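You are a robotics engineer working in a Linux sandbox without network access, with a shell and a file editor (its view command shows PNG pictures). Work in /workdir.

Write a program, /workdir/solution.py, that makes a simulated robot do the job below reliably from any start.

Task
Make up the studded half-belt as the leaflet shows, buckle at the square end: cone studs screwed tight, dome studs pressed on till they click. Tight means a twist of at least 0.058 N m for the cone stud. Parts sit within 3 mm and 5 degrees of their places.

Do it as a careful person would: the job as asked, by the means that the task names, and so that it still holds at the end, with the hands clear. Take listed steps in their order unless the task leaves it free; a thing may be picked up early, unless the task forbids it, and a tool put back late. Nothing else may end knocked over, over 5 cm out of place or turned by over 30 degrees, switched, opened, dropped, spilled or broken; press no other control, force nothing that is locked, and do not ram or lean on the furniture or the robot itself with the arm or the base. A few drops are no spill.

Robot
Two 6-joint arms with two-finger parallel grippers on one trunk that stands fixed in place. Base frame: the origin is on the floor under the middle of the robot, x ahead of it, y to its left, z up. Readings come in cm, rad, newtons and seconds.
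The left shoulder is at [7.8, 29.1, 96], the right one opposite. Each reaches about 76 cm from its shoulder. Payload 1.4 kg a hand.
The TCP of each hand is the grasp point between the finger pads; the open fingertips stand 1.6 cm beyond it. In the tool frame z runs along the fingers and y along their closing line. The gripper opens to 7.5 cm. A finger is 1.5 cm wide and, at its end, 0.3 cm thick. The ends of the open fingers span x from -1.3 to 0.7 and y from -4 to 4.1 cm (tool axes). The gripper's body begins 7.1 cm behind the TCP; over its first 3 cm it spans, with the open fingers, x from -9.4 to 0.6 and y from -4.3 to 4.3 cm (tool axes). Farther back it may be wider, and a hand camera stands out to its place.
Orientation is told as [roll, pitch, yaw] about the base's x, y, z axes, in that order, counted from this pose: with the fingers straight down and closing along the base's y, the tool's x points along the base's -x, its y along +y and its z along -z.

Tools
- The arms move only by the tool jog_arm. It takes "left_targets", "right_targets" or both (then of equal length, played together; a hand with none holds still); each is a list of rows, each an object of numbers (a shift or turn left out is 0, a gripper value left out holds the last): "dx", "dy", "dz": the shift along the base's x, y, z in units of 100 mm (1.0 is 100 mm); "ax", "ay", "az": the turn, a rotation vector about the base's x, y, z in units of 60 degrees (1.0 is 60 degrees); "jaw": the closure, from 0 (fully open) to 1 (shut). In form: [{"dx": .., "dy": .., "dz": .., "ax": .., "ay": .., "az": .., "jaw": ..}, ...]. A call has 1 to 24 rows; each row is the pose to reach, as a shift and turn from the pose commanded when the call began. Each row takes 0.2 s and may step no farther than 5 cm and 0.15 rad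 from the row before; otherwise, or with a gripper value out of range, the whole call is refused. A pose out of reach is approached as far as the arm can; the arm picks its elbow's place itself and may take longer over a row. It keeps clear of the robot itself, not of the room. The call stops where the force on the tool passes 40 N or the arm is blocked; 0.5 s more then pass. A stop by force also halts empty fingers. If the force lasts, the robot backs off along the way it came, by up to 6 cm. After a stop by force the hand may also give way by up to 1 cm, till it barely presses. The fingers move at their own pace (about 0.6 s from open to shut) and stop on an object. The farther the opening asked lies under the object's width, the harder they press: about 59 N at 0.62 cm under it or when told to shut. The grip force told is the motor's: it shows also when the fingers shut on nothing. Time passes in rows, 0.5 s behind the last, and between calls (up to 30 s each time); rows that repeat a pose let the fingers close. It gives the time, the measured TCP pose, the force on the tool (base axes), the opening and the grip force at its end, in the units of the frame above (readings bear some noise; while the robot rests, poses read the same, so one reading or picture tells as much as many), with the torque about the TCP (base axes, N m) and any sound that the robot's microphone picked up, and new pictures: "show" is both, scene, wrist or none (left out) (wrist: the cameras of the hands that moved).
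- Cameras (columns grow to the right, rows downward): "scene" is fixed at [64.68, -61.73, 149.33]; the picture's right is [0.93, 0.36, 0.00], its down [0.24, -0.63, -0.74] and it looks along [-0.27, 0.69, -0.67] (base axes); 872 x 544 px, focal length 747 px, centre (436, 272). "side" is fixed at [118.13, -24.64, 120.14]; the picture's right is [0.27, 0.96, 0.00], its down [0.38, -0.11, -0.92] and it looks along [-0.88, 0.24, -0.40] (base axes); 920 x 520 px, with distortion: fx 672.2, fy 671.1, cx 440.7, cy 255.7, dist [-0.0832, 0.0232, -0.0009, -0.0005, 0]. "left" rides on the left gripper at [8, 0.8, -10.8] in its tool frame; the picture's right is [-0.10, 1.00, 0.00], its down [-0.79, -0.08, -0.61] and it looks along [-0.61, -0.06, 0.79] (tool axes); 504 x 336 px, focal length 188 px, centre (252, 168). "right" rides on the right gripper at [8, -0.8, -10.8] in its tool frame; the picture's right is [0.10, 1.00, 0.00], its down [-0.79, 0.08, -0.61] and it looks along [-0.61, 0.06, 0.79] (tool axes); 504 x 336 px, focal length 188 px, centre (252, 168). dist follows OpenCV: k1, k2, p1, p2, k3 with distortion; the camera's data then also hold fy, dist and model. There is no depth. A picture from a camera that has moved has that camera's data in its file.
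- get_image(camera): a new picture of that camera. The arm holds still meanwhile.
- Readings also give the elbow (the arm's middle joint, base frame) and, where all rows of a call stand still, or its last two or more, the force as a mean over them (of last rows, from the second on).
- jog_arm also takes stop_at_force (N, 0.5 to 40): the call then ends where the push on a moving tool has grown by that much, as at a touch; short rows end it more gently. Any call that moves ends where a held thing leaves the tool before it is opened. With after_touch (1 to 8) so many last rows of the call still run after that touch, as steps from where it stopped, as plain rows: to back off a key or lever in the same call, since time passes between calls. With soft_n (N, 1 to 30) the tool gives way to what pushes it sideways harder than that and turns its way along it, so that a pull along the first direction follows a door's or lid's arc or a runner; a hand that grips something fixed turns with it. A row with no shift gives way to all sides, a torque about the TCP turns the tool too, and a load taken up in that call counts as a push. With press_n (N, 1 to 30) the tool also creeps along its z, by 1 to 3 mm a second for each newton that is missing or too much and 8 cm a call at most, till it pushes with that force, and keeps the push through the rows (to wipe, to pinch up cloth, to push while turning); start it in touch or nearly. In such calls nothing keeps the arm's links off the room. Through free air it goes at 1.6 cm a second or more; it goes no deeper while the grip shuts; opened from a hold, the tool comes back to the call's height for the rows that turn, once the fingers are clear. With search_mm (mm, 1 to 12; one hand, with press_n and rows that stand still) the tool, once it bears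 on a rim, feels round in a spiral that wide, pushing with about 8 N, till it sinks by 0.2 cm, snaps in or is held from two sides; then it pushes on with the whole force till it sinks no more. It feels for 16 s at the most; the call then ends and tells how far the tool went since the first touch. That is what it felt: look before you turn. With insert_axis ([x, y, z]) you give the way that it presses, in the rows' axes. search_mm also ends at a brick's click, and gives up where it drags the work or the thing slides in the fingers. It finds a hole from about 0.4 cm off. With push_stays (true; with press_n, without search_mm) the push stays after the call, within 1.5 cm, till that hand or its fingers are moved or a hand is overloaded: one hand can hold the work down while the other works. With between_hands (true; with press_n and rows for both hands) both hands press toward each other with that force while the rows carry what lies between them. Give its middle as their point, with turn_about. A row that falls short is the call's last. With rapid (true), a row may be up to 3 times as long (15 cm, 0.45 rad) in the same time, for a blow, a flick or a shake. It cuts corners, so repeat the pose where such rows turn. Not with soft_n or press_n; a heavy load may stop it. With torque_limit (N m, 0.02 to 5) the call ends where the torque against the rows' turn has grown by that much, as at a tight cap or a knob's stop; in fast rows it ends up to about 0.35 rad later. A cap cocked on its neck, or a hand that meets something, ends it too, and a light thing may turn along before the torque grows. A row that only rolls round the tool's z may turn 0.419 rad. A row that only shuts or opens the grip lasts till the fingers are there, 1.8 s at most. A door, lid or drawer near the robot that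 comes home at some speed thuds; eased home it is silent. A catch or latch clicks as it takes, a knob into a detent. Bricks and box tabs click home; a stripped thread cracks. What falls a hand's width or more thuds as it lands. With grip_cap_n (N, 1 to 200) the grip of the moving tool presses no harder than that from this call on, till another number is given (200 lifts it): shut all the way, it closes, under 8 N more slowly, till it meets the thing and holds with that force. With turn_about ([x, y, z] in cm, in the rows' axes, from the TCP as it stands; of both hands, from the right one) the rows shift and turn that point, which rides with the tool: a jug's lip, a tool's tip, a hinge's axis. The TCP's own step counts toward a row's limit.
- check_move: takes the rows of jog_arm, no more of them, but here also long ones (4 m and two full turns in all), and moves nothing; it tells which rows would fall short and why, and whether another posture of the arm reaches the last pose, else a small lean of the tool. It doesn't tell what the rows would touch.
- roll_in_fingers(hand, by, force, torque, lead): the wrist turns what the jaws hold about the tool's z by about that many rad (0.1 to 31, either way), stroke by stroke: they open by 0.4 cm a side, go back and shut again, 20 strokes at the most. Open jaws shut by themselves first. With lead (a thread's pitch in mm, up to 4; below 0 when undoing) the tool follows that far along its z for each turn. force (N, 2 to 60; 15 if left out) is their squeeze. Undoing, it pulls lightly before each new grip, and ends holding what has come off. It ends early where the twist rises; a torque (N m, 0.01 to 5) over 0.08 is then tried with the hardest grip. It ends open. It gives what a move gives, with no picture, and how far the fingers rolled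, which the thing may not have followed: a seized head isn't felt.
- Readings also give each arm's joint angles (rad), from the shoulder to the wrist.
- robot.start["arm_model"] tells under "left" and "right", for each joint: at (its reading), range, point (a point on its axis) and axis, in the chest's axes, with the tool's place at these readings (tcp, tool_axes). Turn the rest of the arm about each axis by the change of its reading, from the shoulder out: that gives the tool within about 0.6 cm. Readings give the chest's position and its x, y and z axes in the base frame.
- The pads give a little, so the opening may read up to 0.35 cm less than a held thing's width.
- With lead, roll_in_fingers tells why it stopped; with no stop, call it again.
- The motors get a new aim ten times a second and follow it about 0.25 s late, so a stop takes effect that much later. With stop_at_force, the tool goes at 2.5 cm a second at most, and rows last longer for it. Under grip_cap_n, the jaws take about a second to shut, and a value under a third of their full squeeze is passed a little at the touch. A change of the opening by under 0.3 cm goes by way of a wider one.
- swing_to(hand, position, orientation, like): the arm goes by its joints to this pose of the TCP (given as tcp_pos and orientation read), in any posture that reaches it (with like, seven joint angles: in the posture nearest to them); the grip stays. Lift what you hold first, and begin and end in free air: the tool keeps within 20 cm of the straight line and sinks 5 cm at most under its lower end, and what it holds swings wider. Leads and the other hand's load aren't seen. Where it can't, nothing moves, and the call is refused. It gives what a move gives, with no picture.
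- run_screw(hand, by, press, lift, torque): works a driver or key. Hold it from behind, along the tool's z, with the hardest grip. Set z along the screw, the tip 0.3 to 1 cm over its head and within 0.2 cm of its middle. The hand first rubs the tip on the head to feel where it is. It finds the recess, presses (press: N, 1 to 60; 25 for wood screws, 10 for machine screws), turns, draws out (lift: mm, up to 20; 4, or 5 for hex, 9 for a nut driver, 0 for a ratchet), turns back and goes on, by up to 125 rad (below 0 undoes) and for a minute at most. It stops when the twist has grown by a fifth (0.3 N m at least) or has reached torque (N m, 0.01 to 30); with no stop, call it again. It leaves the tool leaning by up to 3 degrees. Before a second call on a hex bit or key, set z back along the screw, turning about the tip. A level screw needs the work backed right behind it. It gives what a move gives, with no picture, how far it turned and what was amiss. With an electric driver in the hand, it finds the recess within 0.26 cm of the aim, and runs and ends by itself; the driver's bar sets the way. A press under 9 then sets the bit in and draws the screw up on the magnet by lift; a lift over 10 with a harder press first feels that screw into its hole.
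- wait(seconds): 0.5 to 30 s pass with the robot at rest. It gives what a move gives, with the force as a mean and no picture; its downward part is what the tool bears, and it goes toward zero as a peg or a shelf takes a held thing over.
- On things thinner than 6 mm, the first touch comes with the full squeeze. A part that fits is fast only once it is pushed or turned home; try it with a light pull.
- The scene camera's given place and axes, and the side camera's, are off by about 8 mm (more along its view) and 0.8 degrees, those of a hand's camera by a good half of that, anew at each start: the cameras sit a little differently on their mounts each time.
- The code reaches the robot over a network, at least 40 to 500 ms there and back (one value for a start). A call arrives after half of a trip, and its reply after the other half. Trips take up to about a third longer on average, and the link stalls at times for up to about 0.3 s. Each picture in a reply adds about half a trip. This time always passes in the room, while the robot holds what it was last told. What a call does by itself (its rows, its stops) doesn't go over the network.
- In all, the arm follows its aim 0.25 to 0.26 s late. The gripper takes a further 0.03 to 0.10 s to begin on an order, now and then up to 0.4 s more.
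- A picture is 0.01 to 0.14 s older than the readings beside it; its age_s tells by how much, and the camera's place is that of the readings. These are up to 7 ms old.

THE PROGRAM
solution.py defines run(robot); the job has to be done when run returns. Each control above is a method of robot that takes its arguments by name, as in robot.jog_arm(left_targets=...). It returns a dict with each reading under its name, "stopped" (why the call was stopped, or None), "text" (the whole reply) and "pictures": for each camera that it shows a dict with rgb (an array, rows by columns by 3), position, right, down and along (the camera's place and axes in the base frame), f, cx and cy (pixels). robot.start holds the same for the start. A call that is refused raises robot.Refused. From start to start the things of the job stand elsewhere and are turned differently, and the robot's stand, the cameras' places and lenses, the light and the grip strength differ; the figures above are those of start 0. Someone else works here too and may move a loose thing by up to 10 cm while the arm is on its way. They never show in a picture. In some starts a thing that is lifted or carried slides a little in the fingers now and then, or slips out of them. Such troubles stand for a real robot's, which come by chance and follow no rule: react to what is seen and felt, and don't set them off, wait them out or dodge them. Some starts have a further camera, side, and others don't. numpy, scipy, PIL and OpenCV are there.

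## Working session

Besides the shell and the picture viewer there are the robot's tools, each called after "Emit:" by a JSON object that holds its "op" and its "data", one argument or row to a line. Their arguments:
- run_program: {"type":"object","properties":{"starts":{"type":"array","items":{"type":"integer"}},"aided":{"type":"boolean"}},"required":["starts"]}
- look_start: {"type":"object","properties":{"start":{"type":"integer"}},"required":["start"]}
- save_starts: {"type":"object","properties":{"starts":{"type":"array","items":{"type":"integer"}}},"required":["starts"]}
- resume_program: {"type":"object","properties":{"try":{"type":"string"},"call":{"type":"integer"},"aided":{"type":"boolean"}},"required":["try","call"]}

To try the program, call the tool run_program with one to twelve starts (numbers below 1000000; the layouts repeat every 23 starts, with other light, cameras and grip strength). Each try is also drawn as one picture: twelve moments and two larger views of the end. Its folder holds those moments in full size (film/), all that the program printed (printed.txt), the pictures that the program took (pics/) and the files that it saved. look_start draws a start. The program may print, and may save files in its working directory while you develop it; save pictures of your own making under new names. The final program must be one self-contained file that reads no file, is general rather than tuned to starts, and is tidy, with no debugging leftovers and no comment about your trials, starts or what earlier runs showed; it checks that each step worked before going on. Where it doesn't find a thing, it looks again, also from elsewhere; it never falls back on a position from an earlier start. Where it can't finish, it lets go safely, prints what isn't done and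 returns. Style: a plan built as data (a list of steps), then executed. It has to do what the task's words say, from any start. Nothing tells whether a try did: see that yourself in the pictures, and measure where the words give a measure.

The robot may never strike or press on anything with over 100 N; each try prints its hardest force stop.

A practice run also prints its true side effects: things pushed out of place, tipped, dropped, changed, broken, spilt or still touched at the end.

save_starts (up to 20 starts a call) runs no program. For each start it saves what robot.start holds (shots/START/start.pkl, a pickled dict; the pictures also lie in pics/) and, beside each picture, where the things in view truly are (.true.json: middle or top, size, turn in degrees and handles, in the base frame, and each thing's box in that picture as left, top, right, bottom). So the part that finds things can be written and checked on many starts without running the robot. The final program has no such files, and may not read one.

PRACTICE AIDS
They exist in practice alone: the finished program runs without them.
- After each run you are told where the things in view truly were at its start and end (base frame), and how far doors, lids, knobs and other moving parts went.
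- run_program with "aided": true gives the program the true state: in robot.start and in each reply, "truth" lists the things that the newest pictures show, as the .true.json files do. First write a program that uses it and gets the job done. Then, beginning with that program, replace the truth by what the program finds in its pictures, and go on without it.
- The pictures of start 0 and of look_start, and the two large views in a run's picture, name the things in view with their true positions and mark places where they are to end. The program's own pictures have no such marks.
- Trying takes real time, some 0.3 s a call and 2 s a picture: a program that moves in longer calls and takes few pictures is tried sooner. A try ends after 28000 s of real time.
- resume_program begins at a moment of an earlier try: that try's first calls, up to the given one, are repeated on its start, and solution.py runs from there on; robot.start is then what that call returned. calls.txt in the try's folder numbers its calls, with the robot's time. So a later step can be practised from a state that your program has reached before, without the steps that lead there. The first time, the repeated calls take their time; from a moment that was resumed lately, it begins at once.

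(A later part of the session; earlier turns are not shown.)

```bash
cd /workdir/src; cat geom.py shapes.py
```

```text
import contextlib
import functools
import itertools
import re
from collections import namedtuple

import cv2
import numpy as np
from scipy.spatial import ConvexHull
from scipy.spatial.transform import Rotation

# ---------------------------------------------------------------- poses

DEG = np.pi / 180
UP = np.array([0.0, 0.0, 1.0])
DOWN = np.diag([-1.0, 1.0, -1.0])


def rot(vector):
    return Rotation.from_rotvec(np.asarray(vector, float)).as_matrix()


def rotvec(R):
    return Rotation.from_matrix(R).as_rotvec()


def norm(v):
    return np.linalg.norm(v, axis=-1)


def bearing(v):
    return np.arctan2(v[1], v[0])


def tool_axes(yaw, pitch=0.0, roll=0.0):
    """Axes of a hand whose wrist leans toward its camera by pitch and whose closing line slopes by roll."""
    return Rotation.from_euler("ZXY", [yaw, roll, -pitch]).as_matrix() @ DOWN


class Pose:
    """A place and axes, with the poses that ride along when it moves."""

    def __init__(self, p=(0, 0, 0), R=np.eye(3)):
        self.p, self.R, self.riders = np.array(p, float), np.array(R, float), []

    def __matmul__(self, other):
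        return Pose(self.at(other.p), self.R @ other.R)

    def __sub__(self, other):
        return np.r_[self.p - other.p, rotvec(self.R @ other.R.T)]

    def inverse(self):
        return Pose(-self.p @ self.R, self.R.T)

    def at(self, local):
        return np.asarray(local, float) @ self.R.T + self.p

    def local(self, point):
        return (np.asarray(point, float) - self.p) @ self.R

    def shifted(self, shift=0.0):
        return Pose(self.p + shift, self.R)

    def turned(self, vector, about):
        return Pose(about + rot(vector) @ (self.p - about), rot(vector) @ self.R)

    @property
    def yaw(self):
        return bearing(self.R[:, 0])

    @property
    def tilt(self):
        return np.arccos(np.clip(self.R[2, 2], -1, 1))

    def family(self):
        return [self] + [member for rider in self.riders for member in rider.family()]

    def move_to(self, pose):
        change = pose @ self.inverse()
        change.R = rot(rotvec(change.R))
        for member in self.family():
            member.p, member.R = change.at(member.p), change.R @ member.R


# ---------------------------------------------------------------- arm geometry

UPPER_ARM, FOREARM, FOREARM_BEND = 26.4, np.hypot(24.5, 6.0), np.arctan2(6.0, 24.5)
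SHOULDER_OFFSET, WRIST_LINK, WRIST_TO_TCP = 2.0, 7.4, np.array([4.4, 0.0, 16.63])
JOINT_RANGE = np.array([[-2.56, 2.99], [-1.51, 2.03], [0.42, 3.03], [-1.51, 1.51], [0.06, 3.08], [-2.03, 2.03]])


def arm_root(side):
    return np.array([6.0, 30.0 * side, 96.0])


def inverse_kinematics(side, pose):
    """Joint angles for a tool pose in the base frame, and how many cm of reach are to spare."""
    wrist = pose.p - pose.R @ WRIST_TO_TCP - arm_root(side)
    azimuth = bearing(wrist)
    lean, sway, twist = Rotation.from_matrix(rot(-azimuth * UP) @ pose.R @ DOWN).as_euler("YXZ") * [-1, 1, 1]
    out = norm(wrist[:2]) - SHOULDER_OFFSET - WRIST_LINK * np.sin(lean)
    high = wrist[2] + WRIST_LINK * np.cos(lean)
    span = np.hypot(out, high)
    bend = np.arccos(np.clip((span ** 2 - UPPER_ARM ** 2 - FOREARM ** 2) / (2 * UPPER_ARM * FOREARM), -1, 1))
    shoulder = np.arctan2(out, high) - np.arctan2(FOREARM * np.sin(bend), UPPER_ARM + FOREARM * np.cos(bend))
    elbow = bend + FOREARM_BEND
    q = [-azimuth * side, shoulder, elbow, np.pi - lean - shoulder - elbow, np.pi / 2 + sway * side, twist * side]
    return np.array(q), UPPER_ARM + FOREARM - span


def forward_kinematics(side, q):
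    """Tool pose in the base frame, and a point on each joint's axis with its direction."""
    plane = rot(-q[0] * side * UP)
    slope = q[1] + q[2] - FOREARM_BEND
    link = plane @ rot([0, q[1] + q[2] + q[3] - np.pi, 0])
    flange = link @ rot([(q[4] - np.pi / 2) * side, 0, 0])
    points = np.cumsum([arm_root(side), plane[:, 0] * SHOULDER_OFFSET,
                        plane @ [np.sin(q[1]), 0, np.cos(q[1])] * UPPER_ARM,
                        plane @ [np.sin(slope), 0, np.cos(slope)] * FOREARM,
                        -link[:, 2] * WRIST_LINK, np.zeros(3)], 0)
    axes = np.array([-side * UP, plane[:, 1], plane[:, 1], plane[:, 1], link[:, 0] * side, flange[:, 2] * side])
    R = flange @ rot(q[5] * side * UP) @ DOWN
    return Pose(points[5] + R @ WRIST_TO_TCP, R), points, axes
from geom import *

# ---------------------------------------------------------------- what the things look like (cm)

POSTS = (-11.2, -7.0, -3.4, 0.0, 3.4, 7.0, 11.2)
POST_TOPS = (2.81, 2.51, 2.27, 2.27, 2.27, 2.51, 2.81)
POST_RADII = (0.238, 0.238, 0.172, 0.172, 0.172, 0.238, 0.238)
MAT_TOP, BACKING_TOP, FILLER_TOP, FACE_TOP, WASHER_TOP, REST_TOP = 0.37, 0.78, 1.38, 1.73, 2.02, 1.17

# Colours as log(red / green), log(green / blue) and 0.4 log(green), counted from the mat's grey
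GREY, BLACK, BENCH, WOOD = (0.0, 0.0, 0.0), (0.0, 0.0, -0.35), (-0.39, 0.03, 0.15), (0.22, 0.3, 0.21)
TAN, WINE, CREAM, SLATE = (0.33, 0.42, 0.24), (0.47, 0.08, 0.04), (0.08, 0.25, 0.39), (0.05, 0.06, 0.05)
STEEL, PEWTER = (0.0, 0.04, 0.26), (-0.08, 0.04, 0.15)
BRASS, POST_BRASS, GILT = (0.06, 0.8, 0.02), (0.5, 1.1, 0.0), (0.19, 0.75, 0.18)
USUAL_GREY = np.array([0.03, 0.03, 1.8])
OUTLINE, DARK_LINE, LIGHT_LINE, RIM = range(4)


def circle(radius, z, count):
    a = np.arange(count) * 2 * np.pi / count
    return np.c_[radius * np.cos(a), radius * np.sin(a), np.full(count, z)]


def rounded(x0, x1, half, z, r0=0.0, r1=0.0, arc=8):
    """Corners, anticlockwise, of a rectangle whose ends have the corner radii r0 and r1."""
    centres = [(x1 - r1, r1 - half, r1), (x1 - r1, half - r1, r1), (x0 + r0, half - r0, r0), (x0 + r0, r0 - half, r0)]
    return np.array([(x + r * np.cos(a), y + r * np.sin(a), z) for i, (x, y, r) in enumerate(centres)
                     for a in np.linspace(i - 1, i, arc if r else 1) * np.pi / 2])


def trace(corners, step, closed=True):
    """Evenly spaced points along a line of corners, and the stride that leads from each to the next."""
    corners = np.vstack([corners, corners[:1]]) if closed else np.asarray(corners)
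    run = np.r_[0, np.cumsum(norm(np.diff(corners, axis=0)))]
    marks = np.arange(step / 2, run[-1] - step / 4, step)
    a, b = (np.stack([np.interp(marks + d * step, run, c) for c in corners.T], 1) for d in (-0.1, 0.1))
    return (a + b) / 2, (b - a) * 5


class Solid:
    """A convex piece of a thing."""

    def __init__(self, corners, colour, side_colour=None):
        self.corners, self.colour = np.array(corners, float), colour
        self.planes = np.unique(ConvexHull(self.corners).equations.round(5), axis=0)
        self.colours = np.where(np.abs(self.planes[:, 2:3]) > 0.5, colour, side_colour or colour)


class Shape:
    """The solids of a thing, and the edges and lines by which it is measured."""

    def __init__(self):
        self.solids, self.plates, self.lines, self.rounds = [], [], [], []

    def block(self, low, high):
        self.solids.append(Solid(list(itertools.product(*zip(low, high))), BLACK))
        return self

    def plate(self, x0, x1, half, z0, z1, colour, r0=0.0, r1=0.0, shade=-0.3):
        self.plates.append((*trace(rounded(x0, x1, half, z1, r0, r1), 0.2), z1 - z0))
        corners = np.vstack([rounded(x0, x1, half, z, r0, r1, 4) for z in (z0, z1)])
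        self.solids.append(Solid(corners, colour, (0.7 * colour[0], colour[1], shade)))
        return self

    def line(self, corners, kind, step=0.2, closed=True):
        self.lines.append((*trace(corners, step, closed), kind))
        return self

    def holes(self, places, radius, z):
        for x in places:
            self.line(circle(radius, z, 24) + [x, 0, 0], RIM, 0.12)
        return self

    def turned(self, profile, colour, x=0.0):
        self.rounds.append(np.vstack([circle(r, z, 36) for r, z in profile]) + [x, 0, 0])
        self.solids.append(Solid(np.vstack([circle(r, z, 12) for r, z in profile]) + [x, 0, 0], colour))
        return self

    def skin(self):
        """Points all over the shape, for keeping clear of it."""
        rims = [points[::2] - drop * UP for points, _, thick in self.plates for drop in (0, thick)]
        return np.vstack([solid.corners for solid in self.solids] + rims)

    def wire(self, path):
        for a, b in zip(path, path[1:]):
            ends = [circle(0.22, z, 6) + [*end, 0] for end in (a, b) for z in (0.08, 0.52)]
            self.solids.append(Solid(np.vstack(ends), STEEL))
        return self


def belt_shape():
    shape = Shape().plate(-17.8, 16.8, 2.01, MAT_TOP, BACKING_TOP, TAN, 0.4, 2.0)
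    shape.line(rounded(-17.44, 16.43, 1.65, BACKING_TOP, 0.0, 1.64), DARK_LINE)
    for x, top, r in zip(POSTS, POST_TOPS, POST_RADII):
        shape.turned([(r, BACKING_TOP), (r, top - 0.11), (r - 0.1, top)], STEEL if r > 0.2 else POST_BRASS, x)
    return shape


def tab_shape(wire):
    shape = Shape().plate(-3.63, 4.0, 1.81, 0, 0.6, WINE, 0.3, 0.3)
    return shape.line(rounded(-3.25, 3.65, 1.45, 0.6), LIGHT_LINE).holes((-2.1, 2.1), 0.283, 0.6).wire(wire)


def rest_shape(*bars):
    shape = Shape()
    shape.solids.append(Solid(list(itertools.product(bars, (-0.5, 0.5), (0, 0.5))), WOOD))
    for x in bars:
        shape.plate(x - 0.6, x + 0.6, 3.0, 0, REST_TOP, WOOD, shade=-0.1)
    return shape


def finger_shape(side):
    """A finger whose pad lies at y = 0. Each section gives z, the x of its back and front, and its thickness."""
    sections = [(1.6, -0.49, 0.66, 0.27), (-1.3, -2.8, 0.71, 0.77), (-3.8, -4.62, 0.76, 1.79), (-7.1, -7.2, 0.8, 2.75)]
    shape = Shape()
    for pair in zip(sections, sections[1:]):
        shape.solids.append(Solid([(x, y * side, z) for z, back, front, thick in pair
                                   for x, y in ((back, 0), (back, 0.25), (front, 0), (front, thick))], BLACK))
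        if pair[1] != sections[-1]:
            shape.rounds.append(shape.solids[-1].corners)
    return shape


WIRES = {"buckle tab": [(-3.6, -2.3), (-7.0, -2.35), (-7.45, -1.8), (-7.45, 0), (-3.8, 0), (-7.45, 0), (-7.45, 1.8),
                        (-7.0, 2.35), (-3.6, 2.3)],
         "ring tab": [(-4.0 - 2.4 * np.sin(a), 2.4 * np.cos(a)) for a in np.linspace(-0.2, np.pi + 0.2, 8)]}
ROUND = ("rosette washer", "cone stud", "dome stud")
SHAPES = {
    "mat": Shape().plate(-21.48, 21.48, 4.98, 0, MAT_TOP, GREY),
    "backing strap": belt_shape(),
    "buckle tab": tab_shape(WIRES["buckle tab"]),
    "ring tab": tab_shape(WIRES["ring tab"]),
    "filler strip": Shape().plate(-4.93, 4.93, 1.84, 0, 0.6, CREAM, 0.35, 0.35).holes(POSTS[2:5], 0.23, 0.6),
    "face strap": (Shape().plate(-12.6, 12.6, 2.0, 0, 0.35, SLATE, 0.8, 0.8)
                   .line(rounded(-12.24, 12.24, 1.65, 0.35, 0.45, 0.45), LIGHT_LINE)
                   .holes(POSTS[2:5], 0.23, 0.35).holes(POSTS[:2] + POSTS[5:], 0.287, 0.35)),
    "rosette washer": Shape().turned([(1.21, 0), (1.21, 0.29)], GILT).holes((0,), 0.272, 0.29),
    "cone stud": Shape().turned([(0.675, 0), (0.675, 0.84), (0.11, 2.0)], PEWTER),
    "dome stud": Shape().turned([(0.765, 0)] + [(0.765 * np.cos(a), 0.63 + 0.585 * np.sin(a))
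                                                for a in np.linspace(0, 1.4, 5)], BRASS),
    "tab rest": rest_shape(-3.75, 3.75),
    "filler rest": rest_shape(-2.45, 2.45),
    "face rest": rest_shape(-9.0, 9.0),
    "washer rest": Shape().plate(-4.99, 4.99, 0.79, 0, REST_TOP, WOOD, shade=-0.1),
    "first finger": finger_shape(-1),
    "second finger": finger_shape(1),
    "hand": (Shape().block((-9.4, -5.0, -11.0), (0.6, 5.0, -7.1)).block((-8.5, -4.0, -20.0), (0.0, 4.0, -11.0))
             .block((0.0, -2.2, -14.0), (9.0, 2.2, -11.3))),
    "camera": Shape().block((-1.2, -1.2, -2.5), (1.2, 1.2, -0.01)),
}


class Thing(Pose):
    """A thing in the room, with the covariance of its place and turn."""

    def __init__(self, kind, pose=Pose()):
        super().__init__(pose.p, pose.R)
        self.kind, self.shape = kind, SHAPES[kind]
        self.cov, self.match, self.shown = np.zeros((6, 6)), 0.0, 0

    @property
    def corners(self):
        return self.at(np.vstack([solid.corners for solid in self.shape.solids]))

    def distance(self, points):
        """About how far each point is outside the thing."""
        points = self.local(points)
        return np.min([(points @ s.planes[:, :3].T + s.planes[:, 3]).max(-1) for s in self.shape.solids], 0)


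def spread(shift, turn, axes=np.eye(3)):
    """Covariance of a pose from its spreads (cm, degrees) along the given axes."""
    root = np.kron(np.eye(2), axes) * np.r_[np.broadcast_to(shift, 3), np.broadcast_to(turn, 3) * DEG]
    return root @ root.T


def flat(shift, turn, thing):
    """The covariance of a thing that can only slide and turn on what it stands on."""
    return spread((shift, shift, 0), (0, 0, 0 if thing.kind in ROUND else turn))
```

```bash
cd /workdir/src; cat vis.py
```

```text
from shapes import *

# ---------------------------------------------------------------- measuring poses in pictures


def sample(image, uv, mode=cv2.INTER_LINEAR):
    grid = np.clip(uv, -1e4, 1e4).reshape(len(uv), -1, 2).astype(np.float32)
    return cv2.remap(image, grid, None, mode, borderMode=cv2.BORDER_REPLICATE).reshape(uv.shape[:-1] + image.shape[2:])


class View(Pose):
    """A picture, the pose of its camera and the things that may show in it."""

    def __init__(self, picture, pose, things=()):
        super().__init__(pose.p, pose.R)
        self.things = list(things)
        self.f, self.centre = picture["f"], np.array([picture["cx"], picture["cy"]]) - 0.5
        self.rgb = np.asarray(picture["rgb"], np.float32)
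        red, green, blue = cv2.split(np.log(cv2.GaussianBlur(self.rgb, (0, 0), 0.6) + 6))
        self.colour = cv2.merge([red - green, green - blue, 0.4 * green])
        glare = np.clip((green - 5.25) / 0.15, 0, 1) * np.clip(3 - np.abs(red - green - 0.07) / 0.05, 0, 1)
        self.gilded = self.colour + glare[..., None] * ((USUAL_GREY + GILT).astype(np.float32) - self.colour)
        self.size = np.array(self.rgb.shape[1::-1])
        self.hidden = np.zeros(self.rgb.shape[:2], np.uint8)

    def project(self, points):
        c = self.local(points)
        return c[..., :2] / np.maximum(c[..., 2:], 0.01) * self.f + self.centre

    def rays(self, uv):
        xy = (np.asarray(uv, float) - self.centre) / self.f
        return np.concatenate([xy, np.ones_like(xy[..., :1])], -1) @ self.R.T

    def shows(self, uv):
        ij = np.clip(np.rint(uv), 0, self.size - 1).astype(int)
        return ((uv > 3) & (uv < self.size - 4)).all(-1) & (self.hidden[ij[..., 1], ij[..., 0]] == 0)

    def flow(self, points):
        """Pixels that each point moves for each cm that it moves in the room (n x 2 x 3)."""
        c = self.local(points)[:, :, None]
        return (self.R.T[:2] - c[:, :2] / c[:, 2:] * self.R[:, 2]) * self.f / c[:, 2:]

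    def cast(self, uv):
        """Depth, colour and number of the first thing on the ray through each pixel."""
        depth, colour, owner = np.full(len(uv), np.inf), np.tile(BENCH, (len(uv), 1)), np.full(len(uv), -1)
        rays, (u, v) = self.rays(uv), uv.T.copy()
        for number, thing in enumerate(self.things):
            eye = thing.local(self.p)
            for solid in thing.shape.solids:
                box = self.project(thing.at(solid.corners))
                (u0, v0), (u1, v1) = box.min(0), box.max(0)
                rows = np.flatnonzero((u > u0) & (u < u1) & (v > v0) & (v < v1))
                if len(rows):
                    rate = solid.planes[:, :3] @ (rays[rows] @ thing.R).T + 1e-12
                    meet = -(solid.planes[:, :3] @ eye + solid.planes[:, 3])[:, None] / rate
                    entry = np.where(rate < 0, meet, -np.inf)
                    near = entry.max(0)
                    hit = (near < np.where(rate > 0, meet, np.inf).min(0)) & (near > 0) & (near < depth[rows])
                    rows = rows[hit]
                    depth[rows], colour[rows], owner[rows] = near[hit], solid.colours[entry[:, hit].argmax(0)], number
        return depth, colour, owner


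def edge_points(view, thing):
    """Rows of point, stride and kind along a thing's edges as the view sees them, in the thing's own frame."""
    eye, runs = thing.local(view.p), list(thing.shape.lines)
    for points, strides, thick in thing.shape.plates:
        facing = np.cross(strides, eye - points)[:, 2] < 0
        runs += [(points, strides, OUTLINE), (points[facing] - thick * UP, strides[facing], OUTLINE)]
    for points in thing.shape.rounds:
        uv = view.project(thing.at(points))
        if np.abs(uv - view.centre).max() < view.size[0]:
            hull = cv2.convexHull(uv.astype(np.float32), clockwise=True, returnPoints=False)[:, 0]
            runs.append((*trace(points[hull], 0.1), OUTLINE))
    return np.vstack([np.zeros((0, 7))] + [np.c_[p, s, np.full(len(p), kind)] for p, s, kind in runs])


class Edges:
    """The points on the edges of some things that a view should show."""

    def __init__(self, view, things, spacing=2.0):
        rows = [edge_points(view, thing) for thing in things]
        self.view = view
        self.owner = np.concatenate([np.full(len(r), view.things.index(t)) for r, t in zip(rows, things)])
        self.own, self.kind = np.vstack(rows)[:, :3], np.vstack(rows)[:, 6]
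        self.uv = view.project(self.points())
        stride = view.project(np.vstack([t.at(r[:, :3] + 0.1 * r[:, 3:6]) for r, t in zip(rows, things)])) - self.uv
        self.stride = 10 * norm(stride) + 1e-9
        self.normal = 10 * np.c_[-stride[:, 1], stride[:, 0]] / self.stride[:, None]
        self.keep(view.shows(self.uv) & (np.arange(len(self.uv)) * 0.618 % 1 < self.stride / spacing))
        offsets = np.array([-2.4, -1.0, 1.0, 2.4])[:, None, None]
        depth, colour, owner = (a.reshape(4, len(self.uv), *a.shape[1:])
                                for a in view.cast((self.uv + offsets * self.normal).reshape(-1, 2)))
        self.contrast = (0.4 * (colour[0] - colour[3]) + 0.6 * (colour[1] - colour[2]))
        self.clean = (norm(colour[0] - colour[1]) < 0.01) & (norm(colour[2] - colour[3]) < 0.01)
        in_front = (depth[2] > 0.95 * view.local(self.points())[:, 2]) | (owner[2] == self.owner)
        outline = in_front & (norm(colour[1] - colour[2]) > 0.15) & (norm(self.contrast) > 0.15)
        self.keep((owner[1] == self.owner) & np.where(self.kind == OUTLINE, outline, (owner == self.owner).all(0)))

    def keep(self, rows):
        vars(self).update({name: value[rows] for name, value in vars(self).items() if name != "view"})

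    def colours(self, uv):
        """The picture's colours at pixels near each point (... x n x 2); on a washer, glare counts as its gilding."""
        gilt = np.array([thing.kind == "rosette washer" for thing in self.view.things])[self.owner]
        colours = sample(self.view.colour, uv)
        if gilt.any():
            colours[:, gilt] = sample(self.view.gilded, uv[:, gilt])
        return colours

    def points(self):
        points = self.own.copy()
        for number in np.unique(self.owner):
            points[self.owner == number] = self.view.things[number].at(self.own[self.owner == number])
        return points

    def flow(self, unknowns):
        """Pixels that each point moves for a unit step of each unknown (n x 2 x unknowns)."""
        points, parts = self.points(), []
        flow = self.view.flow(points)
        for unknown in unknowns:
            family = unknown.pose.family()
            moves = np.array([(t in family) - (self.view in family) for t in self.view.things])[self.owner]
            part, rows = np.zeros((len(points), 2, len(unknown.x))), moves != 0
            lever = np.cross((points[rows] - unknown.pose.p)[:, None], flow[rows])
            part[rows] = np.concatenate([flow[rows], lever], 2) @ unknown.basis * moves[rows, None, None]
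            parts.append(part)
        return np.concatenate(parts, 2)

    def search(self, reach):
        """Finds, within reach pixels across each edge, the picture's edge that looks most like it."""
        self.found, self.weight = self.uv, np.zeros(len(self.uv))
        if not len(self.uv):
            return self
        steps, kind = np.arange(-reach - 2, reach + 2.1, 0.5), self.kind[:, None]
        width = np.select([self.kind == OUTLINE, self.kind == RIM], [0.9, 0.4], np.clip(self.stride, 1, 6))
        along = np.c_[self.normal[:, 1], -self.normal[:, 0]] * width[:, None]
        across = self.uv[:, None] + steps[:, None] * self.normal[:, None]
        rgb = sum(sample(self.view.rgb, across + a * along[:, None], cv2.INTER_CUBIC) for a in np.linspace(-1, 1, 5)) / 5
        grey, slope = rgb.mean(2), rgb[:, 4:-2] - rgb[:, 2:-4] + 0.5 * (rgb[:, 5:-1] - rgb[:, 1:-5])
        ridge = grey[:, 3:-3] - (grey[:, :-6] + grey[:, 6:]) / 2
        strength = np.select([kind == DARK_LINE, kind == LIGHT_LINE, kind == RIM],
                             [-2 * ridge, ridge, slope.mean(2)], norm(slope) / np.sqrt(3))
        colour = self.colours(across.swapaxes(0, 1)).swapaxes(0, 1)
        change = colour[:, :-6] - colour[:, 6:]
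        agreed = (change * self.contrast[:, None]).sum(2) / (norm(self.contrast)[:, None] + 1e-9)
        alike = np.clip(2.5 * agreed / (norm(change) + 1e-9) - 0.5, 0, 1) * np.clip(
            4 * agreed / (norm(self.contrast)[:, None] + 0.1) - 0.5, 0, 1)
        a, b, c = strength[:, :-2], strength[:, 1:-1], strength[:, 2:]
        quality = (b >= a) * (b > c) * np.clip(b / 7 - 1, 0, 1) * np.where(kind == OUTLINE, alike, 1)[:, 1:-1]
        shift = steps[4:-4] + 0.25 * np.clip((c - a) / np.maximum(2 * b - a - c, 1e-6), -1, 1)
        best = np.arange(len(b)), np.argmax(quality * np.sqrt(np.abs(b)) * (1 - 0.5 * (steps[4:-4] / reach) ** 2), 1)
        self.found, self.weight = self.uv + shift[best][:, None] * self.normal, quality[best]
        return self

    def miss(self):
        return ((self.found - self.view.project(self.points())) * self.normal).sum(1)


class Unknown:
    """A pose that a fit may change, within what its covariance allows."""

    def __init__(self, pose, cov):
        values, vectors = np.linalg.eigh(cov)
        self.pose = pose
        self.basis = vectors[:, values > 1e-10] * np.sqrt(values[values > 1e-10])
        self.x, self.cov = np.zeros(self.basis.shape[1]), cov

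    def step(self, change):
        self.x = self.x + change
        shift, turn = (self.basis @ change).reshape(2, 3)
        self.pose.move_to(Pose(self.pose.p + shift, rot(turn) @ self.pose.R))


def align(views, things, unknown, seed=0):
    """Brings one unknown pose to within a pixel or two, by a narrowing random search on colour contrasts."""
    if not things:
        return
    random, root = np.random.default_rng(seed), 1.3 * np.eye(len(unknown.x))
    for level in range(5):
        sets = [e for e in (Edges(v, [t for t in things if t in v.things], 1.0) for v in views) if len(e.uv) > 5]
        for e in sets:
            e.keep((e.kind == OUTLINE) | (e.kind == RIM))
            J = np.einsum("ni,nik->nk", e.normal, e.flow([unknown])) @ root
            worth = np.sqrt((J @ np.linalg.inv(J.T @ J + 10 * np.eye(len(root))) * J).sum(1) + 1e-9) ** 1.5
            e.keep(random.choice(len(J), min(3 * len(J), 400), p=worth / worth.sum()) if len(J) else [])
        sets = [(e, e.flow([unknown])) for e in sets if len(e.uv) > 5]
        widths = [norm(np.einsum("ni,nik->nk", e.normal, flow) @ root) for e, flow in sets]
        if not sets or np.percentile(np.concatenate(widths), 90) < 0.9:
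            return
        probes = []
        for (e, flow), width in zip(sets, widths):
            offset = (1.2 + np.minimum(width, 25) * random.uniform(0, 1, (2, len(width)))) * [[-1], [1]]
            offset[:, e.kind == RIM] = [[-1.2], [1.5]]
            uv = e.uv + offset[..., None] * e.normal
            wanted = np.subtract(*e.view.cast(uv.reshape(-1, 2))[1].reshape(2, -1, 3))
            wanted[e.kind == RIM] = BLACK
            probes.append((e, uv, flow, wanted.astype(np.float32)))
        mean = 0.0
        for _ in range(3):
            tries = mean + random.standard_normal((300, len(root))) @ root.T
            score = -0.5 * norm(tries + unknown.x) ** 2
            for e, uv, flow, wanted in probes:
                moved = np.moveaxis(flow @ tries.T, 2, 0)
                change = e.colours(uv[0] + moved) - e.colours(uv[1] + moved)
                size = np.maximum(norm(change), 0.7 * norm(wanted) + 0.05) * np.maximum(norm(wanted), 0.5)
                score += 150 * (np.einsum("tnc,nc->tn", change, wanted) / size).mean(1)
            best = tries[np.argsort(-score)[:24]]
            mean = best[:12].mean(0)
            root = np.linalg.cholesky(0.85 * np.cov(best.T).reshape(len(root), -1) + 0.15 * root @ root.T)
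        unknown.step(mean)


def refine(views, things, unknowns, stages=((3.0, 1.0), (2.0, 0.5), (1.5, 0.35))):
    """Moves the unknown poses till the things' edges lie on the pictures'; notes how well each thing matches."""
    sizes = np.cumsum([0] + [len(u.x) for u in unknowns])
    for reach, width in stages:
        sets = [Edges(v, [t for t in things if t in v.things]).search(reach) for v in views]
        J = np.vstack([np.einsum("ni,nik->nk", e.normal, e.flow(unknowns)) for e in sets])
        trust = np.concatenate([e.weight * np.where(e.clean, 1, 0.3) for e in sets])
        for widen in (3, 2, 1, 1, 1):
            miss = np.concatenate([e.miss() for e in sets])
            weight = trust / (1 + (miss / (widen * width)) ** 2) ** 2 / (2 * width) ** 2
            cov = np.linalg.inv(J.T @ (J * weight[:, None]) + np.eye(sizes[-1]))
            change = cov @ (J.T @ (weight * miss) - np.concatenate([u.x for u in unknowns]))
            for unknown, a, b in zip(unknowns, sizes, sizes[1:]):
                unknown.step(change[a:b])
                unknown.cov = unknown.basis @ cov[a:b, a:b] @ unknown.basis.T
    hits = [(e.weight > 0.3) & (np.abs(e.miss()) < 1.0) for e in sets]
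    for thing in things:
        mine = np.concatenate([h[e.owner == e.view.things.index(thing)] for e, h in zip(sets, hits) if thing in e.view.things])
        thing.match, thing.shown = mine.sum() / max(len(mine), 10), len(mine)


def matching(things):
    """The share of some things' edge points that the last fit found in its pictures."""
    return sum(thing.match * thing.shown for thing in things) / max(sum(thing.shown for thing in things), 1)


def locate(view, things, unknown, tries):
    """Fits an unknown pose, anew if the things match poorly; keeps the best fit and gives how well it matches."""
    start, fits = unknown.pose.shifted(), []
    for seed in range(tries):
        unknown.pose.move_to(start)
        unknown.x = np.zeros_like(unknown.x)
        align([view], things, unknown, seed)
        refine([view], things, [unknown])
        fits.append((matching(things), unknown.pose.shifted(), unknown.x))
        if fits[-1][0] > 0.65:
            break
    match, pose, unknown.x = max(fits, key=lambda fit: fit[0])
    unknown.pose.move_to(pose)
    return match


def track(view, thing, cov, least=0.45):
    """Fits a thing near where it is thought to be; leaves it there if the picture does not bear the fit out."""
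    before = thing.shifted()
    if not (found := locate(view, thing.family(), Unknown(thing, cov), 2) >= least):
        thing.move_to(before)
    return found
```

```bash
cd /workdir/src; cat survey.py arm.py
```

```text
from vis import *

# ---------------------------------------------------------------- finding things

SHEENS = {GILT: [(0.1, 0.5, 0.35), (0.26, 1.0, 0.07), (0.04, 0.15, 0.4)],
          BRASS: [(0.08, 1.1, -0.13), (0.05, 0.4, 0.2)], PEWTER: [(-0.11, 0.05, 0.0), (-0.02, 0.01, 0.33)]}
RESTS = {"buckle tab": ("tab rest", -1.64), "ring tab": ("tab rest", -1.16),
         "filler strip": ("filler rest", 0.0), "face strap": ("face rest", 0.0)}
KIT = {"buckle tab": 1, "ring tab": 1, "filler strip": 1, "face strap": 1, "rosette washer": 2, "dome stud": 3, "cone stud": 4}


def likeness(seen, colour, shadow=0.05):
    off = seen - colour
    off[..., 2] -= np.clip(off[..., 2], -shadow, 0)
    return np.exp(-0.5 * ((off / (0.1 + 0.2 * np.abs(colour))) ** 2).sum(-1))


def candidates(view, kind, foot, count):
    """Scored poses at a height where the picture has the colour and outline of such a thing, the likeliest first."""
    body, is_round = SHAPES[kind].solids[0], kind in ROUND
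    top = body.corners[:, 2].max() * (0.5 if is_round else 1)
    cell = 0.25 if is_round else 0.5
    marks = np.arange(-42, 42, cell)
    grid = np.stack(np.meshgrid(marks, marks, [foot + top]), -1)[:, :, 0]
    uv = view.project(grid)
    seen, shown = sample(view.colour, uv), view.shows(uv)
    expected = view.cast(uv.reshape(-1, 2))[1].reshape(seen.shape) if view.things else np.zeros_like(seen)
    on_mat = shown & (norm(expected) == 0)
    seen = seen - (np.median(seen[on_mat], 0) if view.things and on_mat.sum() > 200 else USUAL_GREY)
    explained = (likeness(seen, expected, 0.3) * shown).astype(np.float32)
    fit = np.max([likeness(seen, shade) for shade in [body.colour] + SHEENS.get(body.colour, [])], 0) * shown
    fit = (fit / (fit + explained + 0.1)).astype(np.float32)
    half, found = int((norm(body.corners[:, :2]).max() + 1.2) / cell), []
    for yaw in [0.0] if is_round else np.arange(0, np.pi, 2 / half):
        mask = np.zeros((2 * half + 1, 2 * half + 1), np.uint8)
        corners = (body.corners @ rot(yaw * UP).T)[:, :2] / cell + half
        cv2.fillConvexPoly(mask, cv2.convexHull(np.rint(corners * 16).astype(np.int32)), 1, shift=4)
        border = np.abs(cv2.distanceTransform(1 - mask, cv2.DIST_L2, 3) * cell - 0.7) < 0.4
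        score = cv2.filter2D(fit, -1, mask / mask.sum()) * np.sqrt(np.abs(cv2.filter2D(explained, -1, border / border.sum())))
        for _ in range(count if is_round else 2):
            i, j = np.unravel_index(score.argmax(), score.shape)
            found.append((score[i, j], Pose(grid[i, j] - top * UP, rot(yaw * UP))))
            cv2.circle(score, (int(j), int(i)), half - 2, 0, -1)
    poses = []
    for score, pose in sorted(found, key=lambda f: -f[0]):
        if score > 0.2 and all(norm(pose.p - other.p) > (1.2 if is_round else 3) for _, other in poses):
            poses.append((score, pose))
    return poses[:count]


def metal_shown(view, kind, pose):
    """The share of a tab's buckle or ring that shows as bright grey metal."""
    wire = trace(np.c_[WIRES[kind], np.full(len(WIRES[kind]), 0.4)], 0.3, closed=False)[0]
    leather = np.median(sample(view.colour, view.project(pose.at(circle(1.0, 0.6, 12)))), 0)
    seen = sample(view.colour, view.project(pose.at(wire)))
    return np.mean((norm(seen[:, :2] - USUAL_GREY[:2]) < 0.17) & (seen[:, 2] > leather[2] + 0.05))


def support(thing, others):
    """The height of the highest of some other things under a thing."""
    body = thing.at(thing.shape.solids[0].corners) * [1, 1, 0]
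    under = np.vstack([body.mean(0) + share * (body - body.mean(0)) for share in np.linspace(0.1, 0.9, 7)])
    heights = np.arange(0.03, 3, 0.1)
    points = under + heights[:, None, None] * UP
    return max([0.0] + [height + 0.05 for other in others + thing.riders if other is not thing and other.distance(thing.p) < 13
                        for height in heights[(other.distance(points) < 0).any(1)]])


def find(view, kind, feet, count=1):
    """Up to count things of a kind that the view shows besides those known, standing at one of some heights."""
    known, found = list(view.things), []
    ends = (0, np.pi) if kind in WIRES else (0,)
    for foot in feet:
        for (score, pose), end in itertools.product(candidates(view, kind, foot, count + 2), ends):
            thing = Thing(kind, pose.turned(end * UP, pose.p))
            if kind in RESTS and foot == REST_TOP and support(thing, known) == 0:
                thing.riders = [Thing(RESTS[kind][0], thing @ Pose([RESTS[kind][1], 0, -REST_TOP]))]
            view.things = known + thing.family()
            unknown = Unknown(thing, spread((0.2, 0.2, 0), 0) if kind in ROUND else spread((0.7, 0.7, 0), (0, 0, 6)))
            align([view], [thing], unknown)
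            refine([view], [thing], [unknown])
            view.things, thing.cov = known, unknown.cov
            if kind in WIRES:
                metal = {other: metal_shown(view, other, thing) for other in WIRES}
                score = metal[kind] if metal[kind] == max(0.5, *metal.values()) else 0
            if score and thing.match > 0.45:
                found.append((score + thing.match - min(abs(support(thing, known) - foot), 0.3), thing))
    things = []
    for _, thing in sorted(found, key=lambda f: -f[0]):
        if all(norm(thing.p - other.p) > 1.2 for other in things):
            things.append(thing)
    return things[:count]


def camera_pose(picture):
    u, _, vt = np.linalg.svd(np.c_[picture["right"], picture["down"], picture["along"]])
    return Pose(picture["position"], u @ vt)


def find_mat(picture):
    """The camera's pose in the work frame, which lies on the bench under the mat, with x toward the strap's round end."""
    for height in (74, 70, 78, 66, 82, 86):
        view, found = View(picture, camera_pose(picture).shifted([-50, 0, -height])), []
        for (_, pose), end in itertools.product(candidates(view, "backing strap", 0, 2), (0, np.pi)):
            pose = pose.turned(end * UP, pose.at([-0.5, 0, 0]))
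            mat, strap = Thing("mat", pose), Thing("backing strap", pose)
            view.things, mat.riders = [mat, strap], [strap]
            both = Unknown(mat, spread(0.5, (0.8, 0.8, 1.5)) + spread((0, 0, 3), 0, view.R))
            align([view], view.things, both)
            refine([view], view.things, [both])
            if min(mat.match, strap.match) > 0.55:
                found.append((mat.match + strap.match, mat.inverse() @ view))
        if found:
            return max(found, key=lambda f: f[0])[1]
    return None


def find_washers(view):
    """The two washers and the bar that they lie on."""
    known, best = list(view.things), (1.6, [])
    for (_, a), (_, b) in itertools.combinations(candidates(view, "rosette washer", REST_TOP, 5), 2):
        if 2.6 < norm(a.p - b.p) < 8:
            rest = Thing("washer rest", Pose((a.p + b.p) / 2 - REST_TOP * UP, rot(bearing(a.p - b.p) * UP)))
            group = [Thing("rosette washer", a), Thing("rosette washer", b), rest]
            view.things = known + group
            unknowns = [Unknown(t, spread((0.5, 0.5, 0), (0, 0, 4 * (t is rest)))) for t in group]
            for unknown in unknowns[::-1]:
                align([view], [unknown.pose], unknown)
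            refine([view], group, unknowns)
            best = max(best, (sum(t.match for t in group), group), key=lambda f: f[0])
    view.things = known
    return best[1]


def find_kit(view, astray):
    """Adds to the view the missing parts and the rests under them. Kinds that have gone astray may lie on anything."""
    for kind, count in KIT.items():
        missing, found = count - sum(thing.kind == kind for thing in view.things), []
        if missing == 2 and kind == "rosette washer" and all(thing.kind != "washer rest" for thing in view.things):
            found = find_washers(view)
        if missing and not found and (kind in astray or kind != "rosette washer"):
            feet = (0, MAT_TOP, BACKING_TOP, REST_TOP, FACE_TOP, 2.5) if kind in astray else [REST_TOP * (kind in RESTS)]
            found = find(view, kind, feet, missing)
        for thing in found:
            for member in thing.family():
                member.cov = flat(0.15, 1, member)
            view.things, thing.riders = view.things + thing.family(), []
from survey import *

# ---------------------------------------------------------------- an arm

FULL_OPENING, FINGERTIP = 7.5, 1.65
LINK_MASSES = np.array([1.5, 1.0, 0.47, 0.4, 0.6])
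# Spreads of what is learned about an arm: joint offsets, sag per N m, the root's pose and a local remainder
ERROR_SPREADS = np.repeat([0.04, 0.04, 0.003, 0.02, 2.5, 0.03, 0.12, 0.005], 3)


class Trouble(Exception):
    """A step did not work, and maybe track of a thing was lost."""

    def __init__(self, what, lost=None):
        super().__init__(what)
        self.lost = lost


def hand_things(pose, opening, mount):
    fingers = [Thing(kind, pose @ Pose([0, side * opening / 2, 0])) for kind, side in (("first finger", -1), ("second finger", 1))]
    return [Thing("hand", pose), Thing("camera", pose @ mount)] + fingers


class Arm:
    """One arm. Its poses are true poses in the work frame; its readings' errors are learned from pictures."""

    def __init__(self, robot, name):
        self.robot, self.name, self.side = robot, name, 1 if name == "left" else -1
        self.base, self.held, self.lead, self.last_seen = Pose(), None, np.zeros(6), np.zeros(6)
        self.errors, self.errors_cov, self.clicked = np.zeros(24), np.diag(ERROR_SPREADS ** 2), False
        self.mount = self.read_pose(robot.start).inverse() @ camera_pose(robot.start["pictures"][name])
        self.tool, self.camera, *self.fingers = hand_things(Pose(), FULL_OPENING, self.mount)
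        self.tool.riders = [self.camera] + self.fingers
        self.take(robot.start)
        self.command = self.joints
        for swing in (0.45, 1.0, 1.55):
            self.home = np.array([-swing, 0, 1.8, 1.35, np.pi / 2, 0])
            seen = camera_pose(robot.start["pictures"]["scene"]).local(forward_kinematics(self.side, self.home)[1][2:])
            if seen[:, 2].min() > 75 or (norm(seen[:, :2]) > 0.3 * seen[:, 2] + 10).all():
                break

    def read_pose(self, reply):
        return Pose(reply[self.name + "_tcp_pos"], Rotation.from_euler("xyz", reply[self.name + "_orientation"]).as_matrix() @ DOWN)

    def take(self, reply):
        self.reply, self.opening = reply, reply[self.name + "_grip_width"]
        self.joints = inverse_kinematics(self.side, self.read_pose(reply))[0]
        self.tool.move_to(self.model(self.joints)[0])
        for finger, side in zip(self.fingers, (-1, 1)):
            finger.move_to(self.tool @ Pose([0, side * self.opening / 2, 0]))

    def error_terms(self, q):
        """How each joint's error depends on the learned values, the true base, and the local remainder's weight."""
        pose, points, axes = forward_kinematics(self.side, q)
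        centres = np.vstack([(points[1:4] + points[2:5]) / 2, points[5] + np.outer([3.5, 8.0], pose.R[:, 2])])
        moments = np.cross(centres - points[:, None], -0.0981 * UP) * LINK_MASSES[:, None]
        load = np.triu(np.einsum("jlk,jk->jl", moments, axes), -1).sum(1)
        base = self.base.turned(self.errors[15:18], self.base.at(arm_root(self.side))).shifted(self.errors[12:15])
        return np.hstack([np.eye(6), np.diag(load)]), base, np.exp(-norm(q - self.last_seen))

    def model(self, q):
        """The true tool pose at some joint readings, and its derivative by the learned values."""
        terms, base, nearness = self.error_terms(q)
        pose, points, axes = forward_kinematics(self.side, q + terms @ self.errors[:12])
        pose, points, axes = base @ pose, base.at(points), axes @ base.R.T
        by_joints = np.hstack([np.cross(axes, pose.p - points), axes]).T
        by_base = np.eye(6)
        by_base[:3, 3:] = np.cross(np.eye(3), pose.p - points[0]).T
        pose = pose.turned(nearness * self.errors[21:], pose.p).shifted(nearness * self.errors[18:21])
        return pose, np.hstack([by_joints @ terms, by_base, nearness * np.eye(6)])

    def solve(self, pose):
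        """The joint readings that bring the tool to a true pose, and how many cm inside its reach that is."""
        q = inverse_kinematics(self.side, self.base.inverse() @ pose)[0]
        for _ in range(2):
            terms, base, nearness = self.error_terms(q)
            aim = pose.turned(-nearness * self.errors[21:], pose.p).shifted(-nearness * self.errors[18:21])
            q, slack = inverse_kinematics(self.side, base.inverse() @ aim)
            q = q - terms @ self.errors[:12]
        room = np.minimum(q - JOINT_RANGE[:, 0], JOINT_RANGE[:, 1] - q).min()
        return q, min(slack, 6.4 * max(q[2] - FOREARM_BEND, 0) ** 2, 10 * room)

    def doubt(self):
        """Moves the local remainder to the present posture; gives the covariance of the tool's pose there."""
        fade = np.r_[np.ones(18), np.full(6, self.error_terms(self.joints)[2])]
        self.errors, self.last_seen = self.errors * fade, self.joints
        fade[18:] *= 0.9
        self.errors_cov = self.errors_cov * np.outer(fade, fade) + np.diag((1 - fade ** 2) * ERROR_SPREADS ** 2)
        J = self.model(self.joints)[1]
        return J @ self.errors_cov @ J.T + spread(0.12, 0.4)

    def learn(self, cov):
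        """Takes in that the tool has been seen at its present pose, with this covariance."""
        before = self.errors
        for _ in range(3):
            pose, J = self.model(self.joints)
            gain = self.errors_cov @ J.T @ np.linalg.inv(J @ self.errors_cov @ J.T + 3 * cov + spread(0.02, 0.08))
            self.errors = before + gain @ (self.tool - pose + J @ (self.errors - before))
        self.errors_cov = self.errors_cov - gain @ J @ self.errors_cov
        self.errors[18:] += self.tool - self.model(self.joints)[0]

    def jog(self, path, opening=None, **options):
        """Commands the joints along a path; tells whether a torque limit stopped it."""
        steps, pace = [self.command], 2.3 if options.get("rapid") else 1
        for q in np.clip(path, *JOINT_RANGE.T):
            a, b = (forward_kinematics(self.side, end)[0] for end in (steps[-1], q))
            rows = max(norm(b.p - a.p) / 3.5, norm(rotvec(b.R @ a.R.T)) / 0.12, np.abs(q - steps[-1]).max() / 0.14)
            steps += list(np.linspace(steps[-1], q, int(rows / pace) + 2)[1:])
        show = options.pop("show", "none")
        for first in range(0, len(steps) - 1, 24):
            part = np.array(steps[first:first + 25])
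            start, *poses = (forward_kinematics(self.side, q)[0] for q in part)
            rows = [dict(zip(("dx", "dy", "dz", "ax", "ay", "az"),
                             np.r_[(pose.p - start.p) / 10, rotvec(pose.R @ start.R.T) / (60 * DEG)].tolist())) for pose in poses]
            if opening is not None:
                rows[0]["jaw"] = float(np.clip(1 - opening / FULL_OPENING, 0, 1))
            reply = self.robot.jog_arm(**{self.name + "_targets": rows}, **options,
                                       show=show if first + 25 >= len(steps) else "none")
            self.take(reply)
            self.command = self.joints if reply["stopped"] else part[-1]
            self.clicked |= bool(re.search("heard:.*(snap|click)", reply["text"]))
            if self.held and (self.opening < 0.15 or "left the tool" in reply["text"]):
                raise Trouble(f"the {self.held.kind} slipped out of the fingers", self.release())
            if reply["stopped"] and "torque" not in reply["stopped"]:
                raise Trouble(reply["stopped"])
            if reply["stopped"]:
                return True
        return False

    def hold(self, thing, carry):
        self.held, self.carry = thing, carry
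        self.tool.riders.append(thing)

    def release(self):
        thing, self.held = self.held, None
        self.tool.riders.remove(thing)
        return thing

    def placing(self, pose):
        """The tool pose that gives the held part a pose."""
        return pose @ self.held.inverse() @ self.tool

    def lowest(self, pose, parts=()):
        """How high the lowest point of some parts, or of the whole hand and its load, would be at a tool pose."""
        return min((pose @ self.tool.inverse()).at(thing.corners)[:, 2].min() for thing in parts or self.tool.family())

    def along(self, poses, opening=None, **options):
        """Moves through poses that are meant relative to where the tool now is."""
        lag = self.command - self.solve(self.tool)[0]
        return self.jog([self.solve(pose)[0] + lag for pose in poses], opening, **options)

    def slide(self, shift, step=1.0, opening=None, **options):
        count = int(norm(shift) / step) + 1
        return self.along([self.tool.shifted(shift * (i + 1) / count) for i in range(count)], opening, **options)

    def set_jaws(self, opening, force=200, **options):
        return self.jog([self.command], opening, grip_cap_n=force, **options)

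    def sweep(self, poses, lag, opening, **options):
        """Sets the jaws and moves through poses. lag keeps the command's lead at the end for the next such move."""
        now = self.command - self.solve(self.tool)[0]
        shares = np.sqrt(np.linspace(0, 1, len(poses) + 1)[1:])
        path = [self.solve(pose)[0] + now + share * (lag - now) for pose, share in zip(poses, shares)]
        stopped = self.jog([self.command] + path, opening, **options)
        if not stopped:
            lag[:] = self.command - self.joints
        return stopped

    def approach(self, goal, before=(), opening=None, **options):
        """Comes down to a pose slowly and always in the same way, so that friction and backlash repeat themselves."""
        path = [self.solve(goal.shifted(height * UP))[0] + self.lead - [aside, 0, 0, 0, 0, 0]
                for height, aside in zip(np.linspace(1, 0, 6), (0.009, 0.005, 0.002, 0, 0, 0))]
        self.jog([*before, *path], opening, **options)
        change = self.command - self.joints - self.lead
        self.lead = self.lead + change * (0.6 if norm(self.tool.p - goal.p) < 0.15 else 1)

    def settle(self, goal, within):
        """Repeats the approach till the readings have the fingertips at a pose."""
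        for attempt in range(4):
            self.approach(goal)
            if norm((goal.at(FINGERTIP * UP) - self.tool.at(FINGERTIP * UP)) / within) < 1 + 0.2 * attempt:
                break

    def lower(self, goal, step=0.3, press=0.55):
        """Goes on down to a pose in short steps; gives up where the command is press cm ahead of the tool."""
        aim = height = self.tool.p[2] - goal.p[2]
        while height > 0.08 and height - aim < press:
            aims = aim - np.clip(height, 0.15, step) * np.array([0.5, 1])
            self.jog([self.solve(goal.shifted(a * UP))[0] + self.lead for a in aims])
            aim, height = aims[-1], self.tool.p[2] - goal.p[2]
        return height - aim

    def ease_off(self):
        """Rises till the hand hardly presses any more."""
        for _ in range(4):
            if (push := self.reply[self.name + "_wrist_force"][2]) > 2.5:
                self.slide(push / 20 * UP)

    def travel(self, goal, opening=None, clear=4.8, **options):
        """Goes to a pose, keeping the hand and its load so high above the bench on the way."""
        ends = [self.solve(pose)[0] for pose in (self.tool, goal)]
        poses = [self.model(q)[0] for q in np.linspace(*ends, int(np.abs(ends[1] - ends[0]).max() / 0.12) + 2)]
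        lifts = [max(0, clear - self.lowest(pose)) for pose in poses]
        lifts[-1] = max(lifts[-1], 1.5)
        path = [self.solve(pose.shifted(lift * UP))[0] for pose, lift in zip(poses, lifts)]
        self.command, self.lead = self.command - self.lead, np.zeros(6)
        self.approach(goal, path[:1] + path, opening, **options)

    def park(self):
        """Draws the arm back to its own side, out of the other's way and the scene camera's."""
        start, home = (forward_kinematics(self.side, q)[0] for q in (self.command, self.home))
        if norm(start.p - home.p) > 3:
            lifted = start.shifted(np.clip(home.p[2] - 12 - start.p[2], 0, 6) * UP)
            self.jog([inverse_kinematics(self.side, lifted)[0], self.home])

    @property
    def root(self):
        return self.base.at(arm_root(self.side))

    def heading(self, point):
        return bearing(point - self.root)
```

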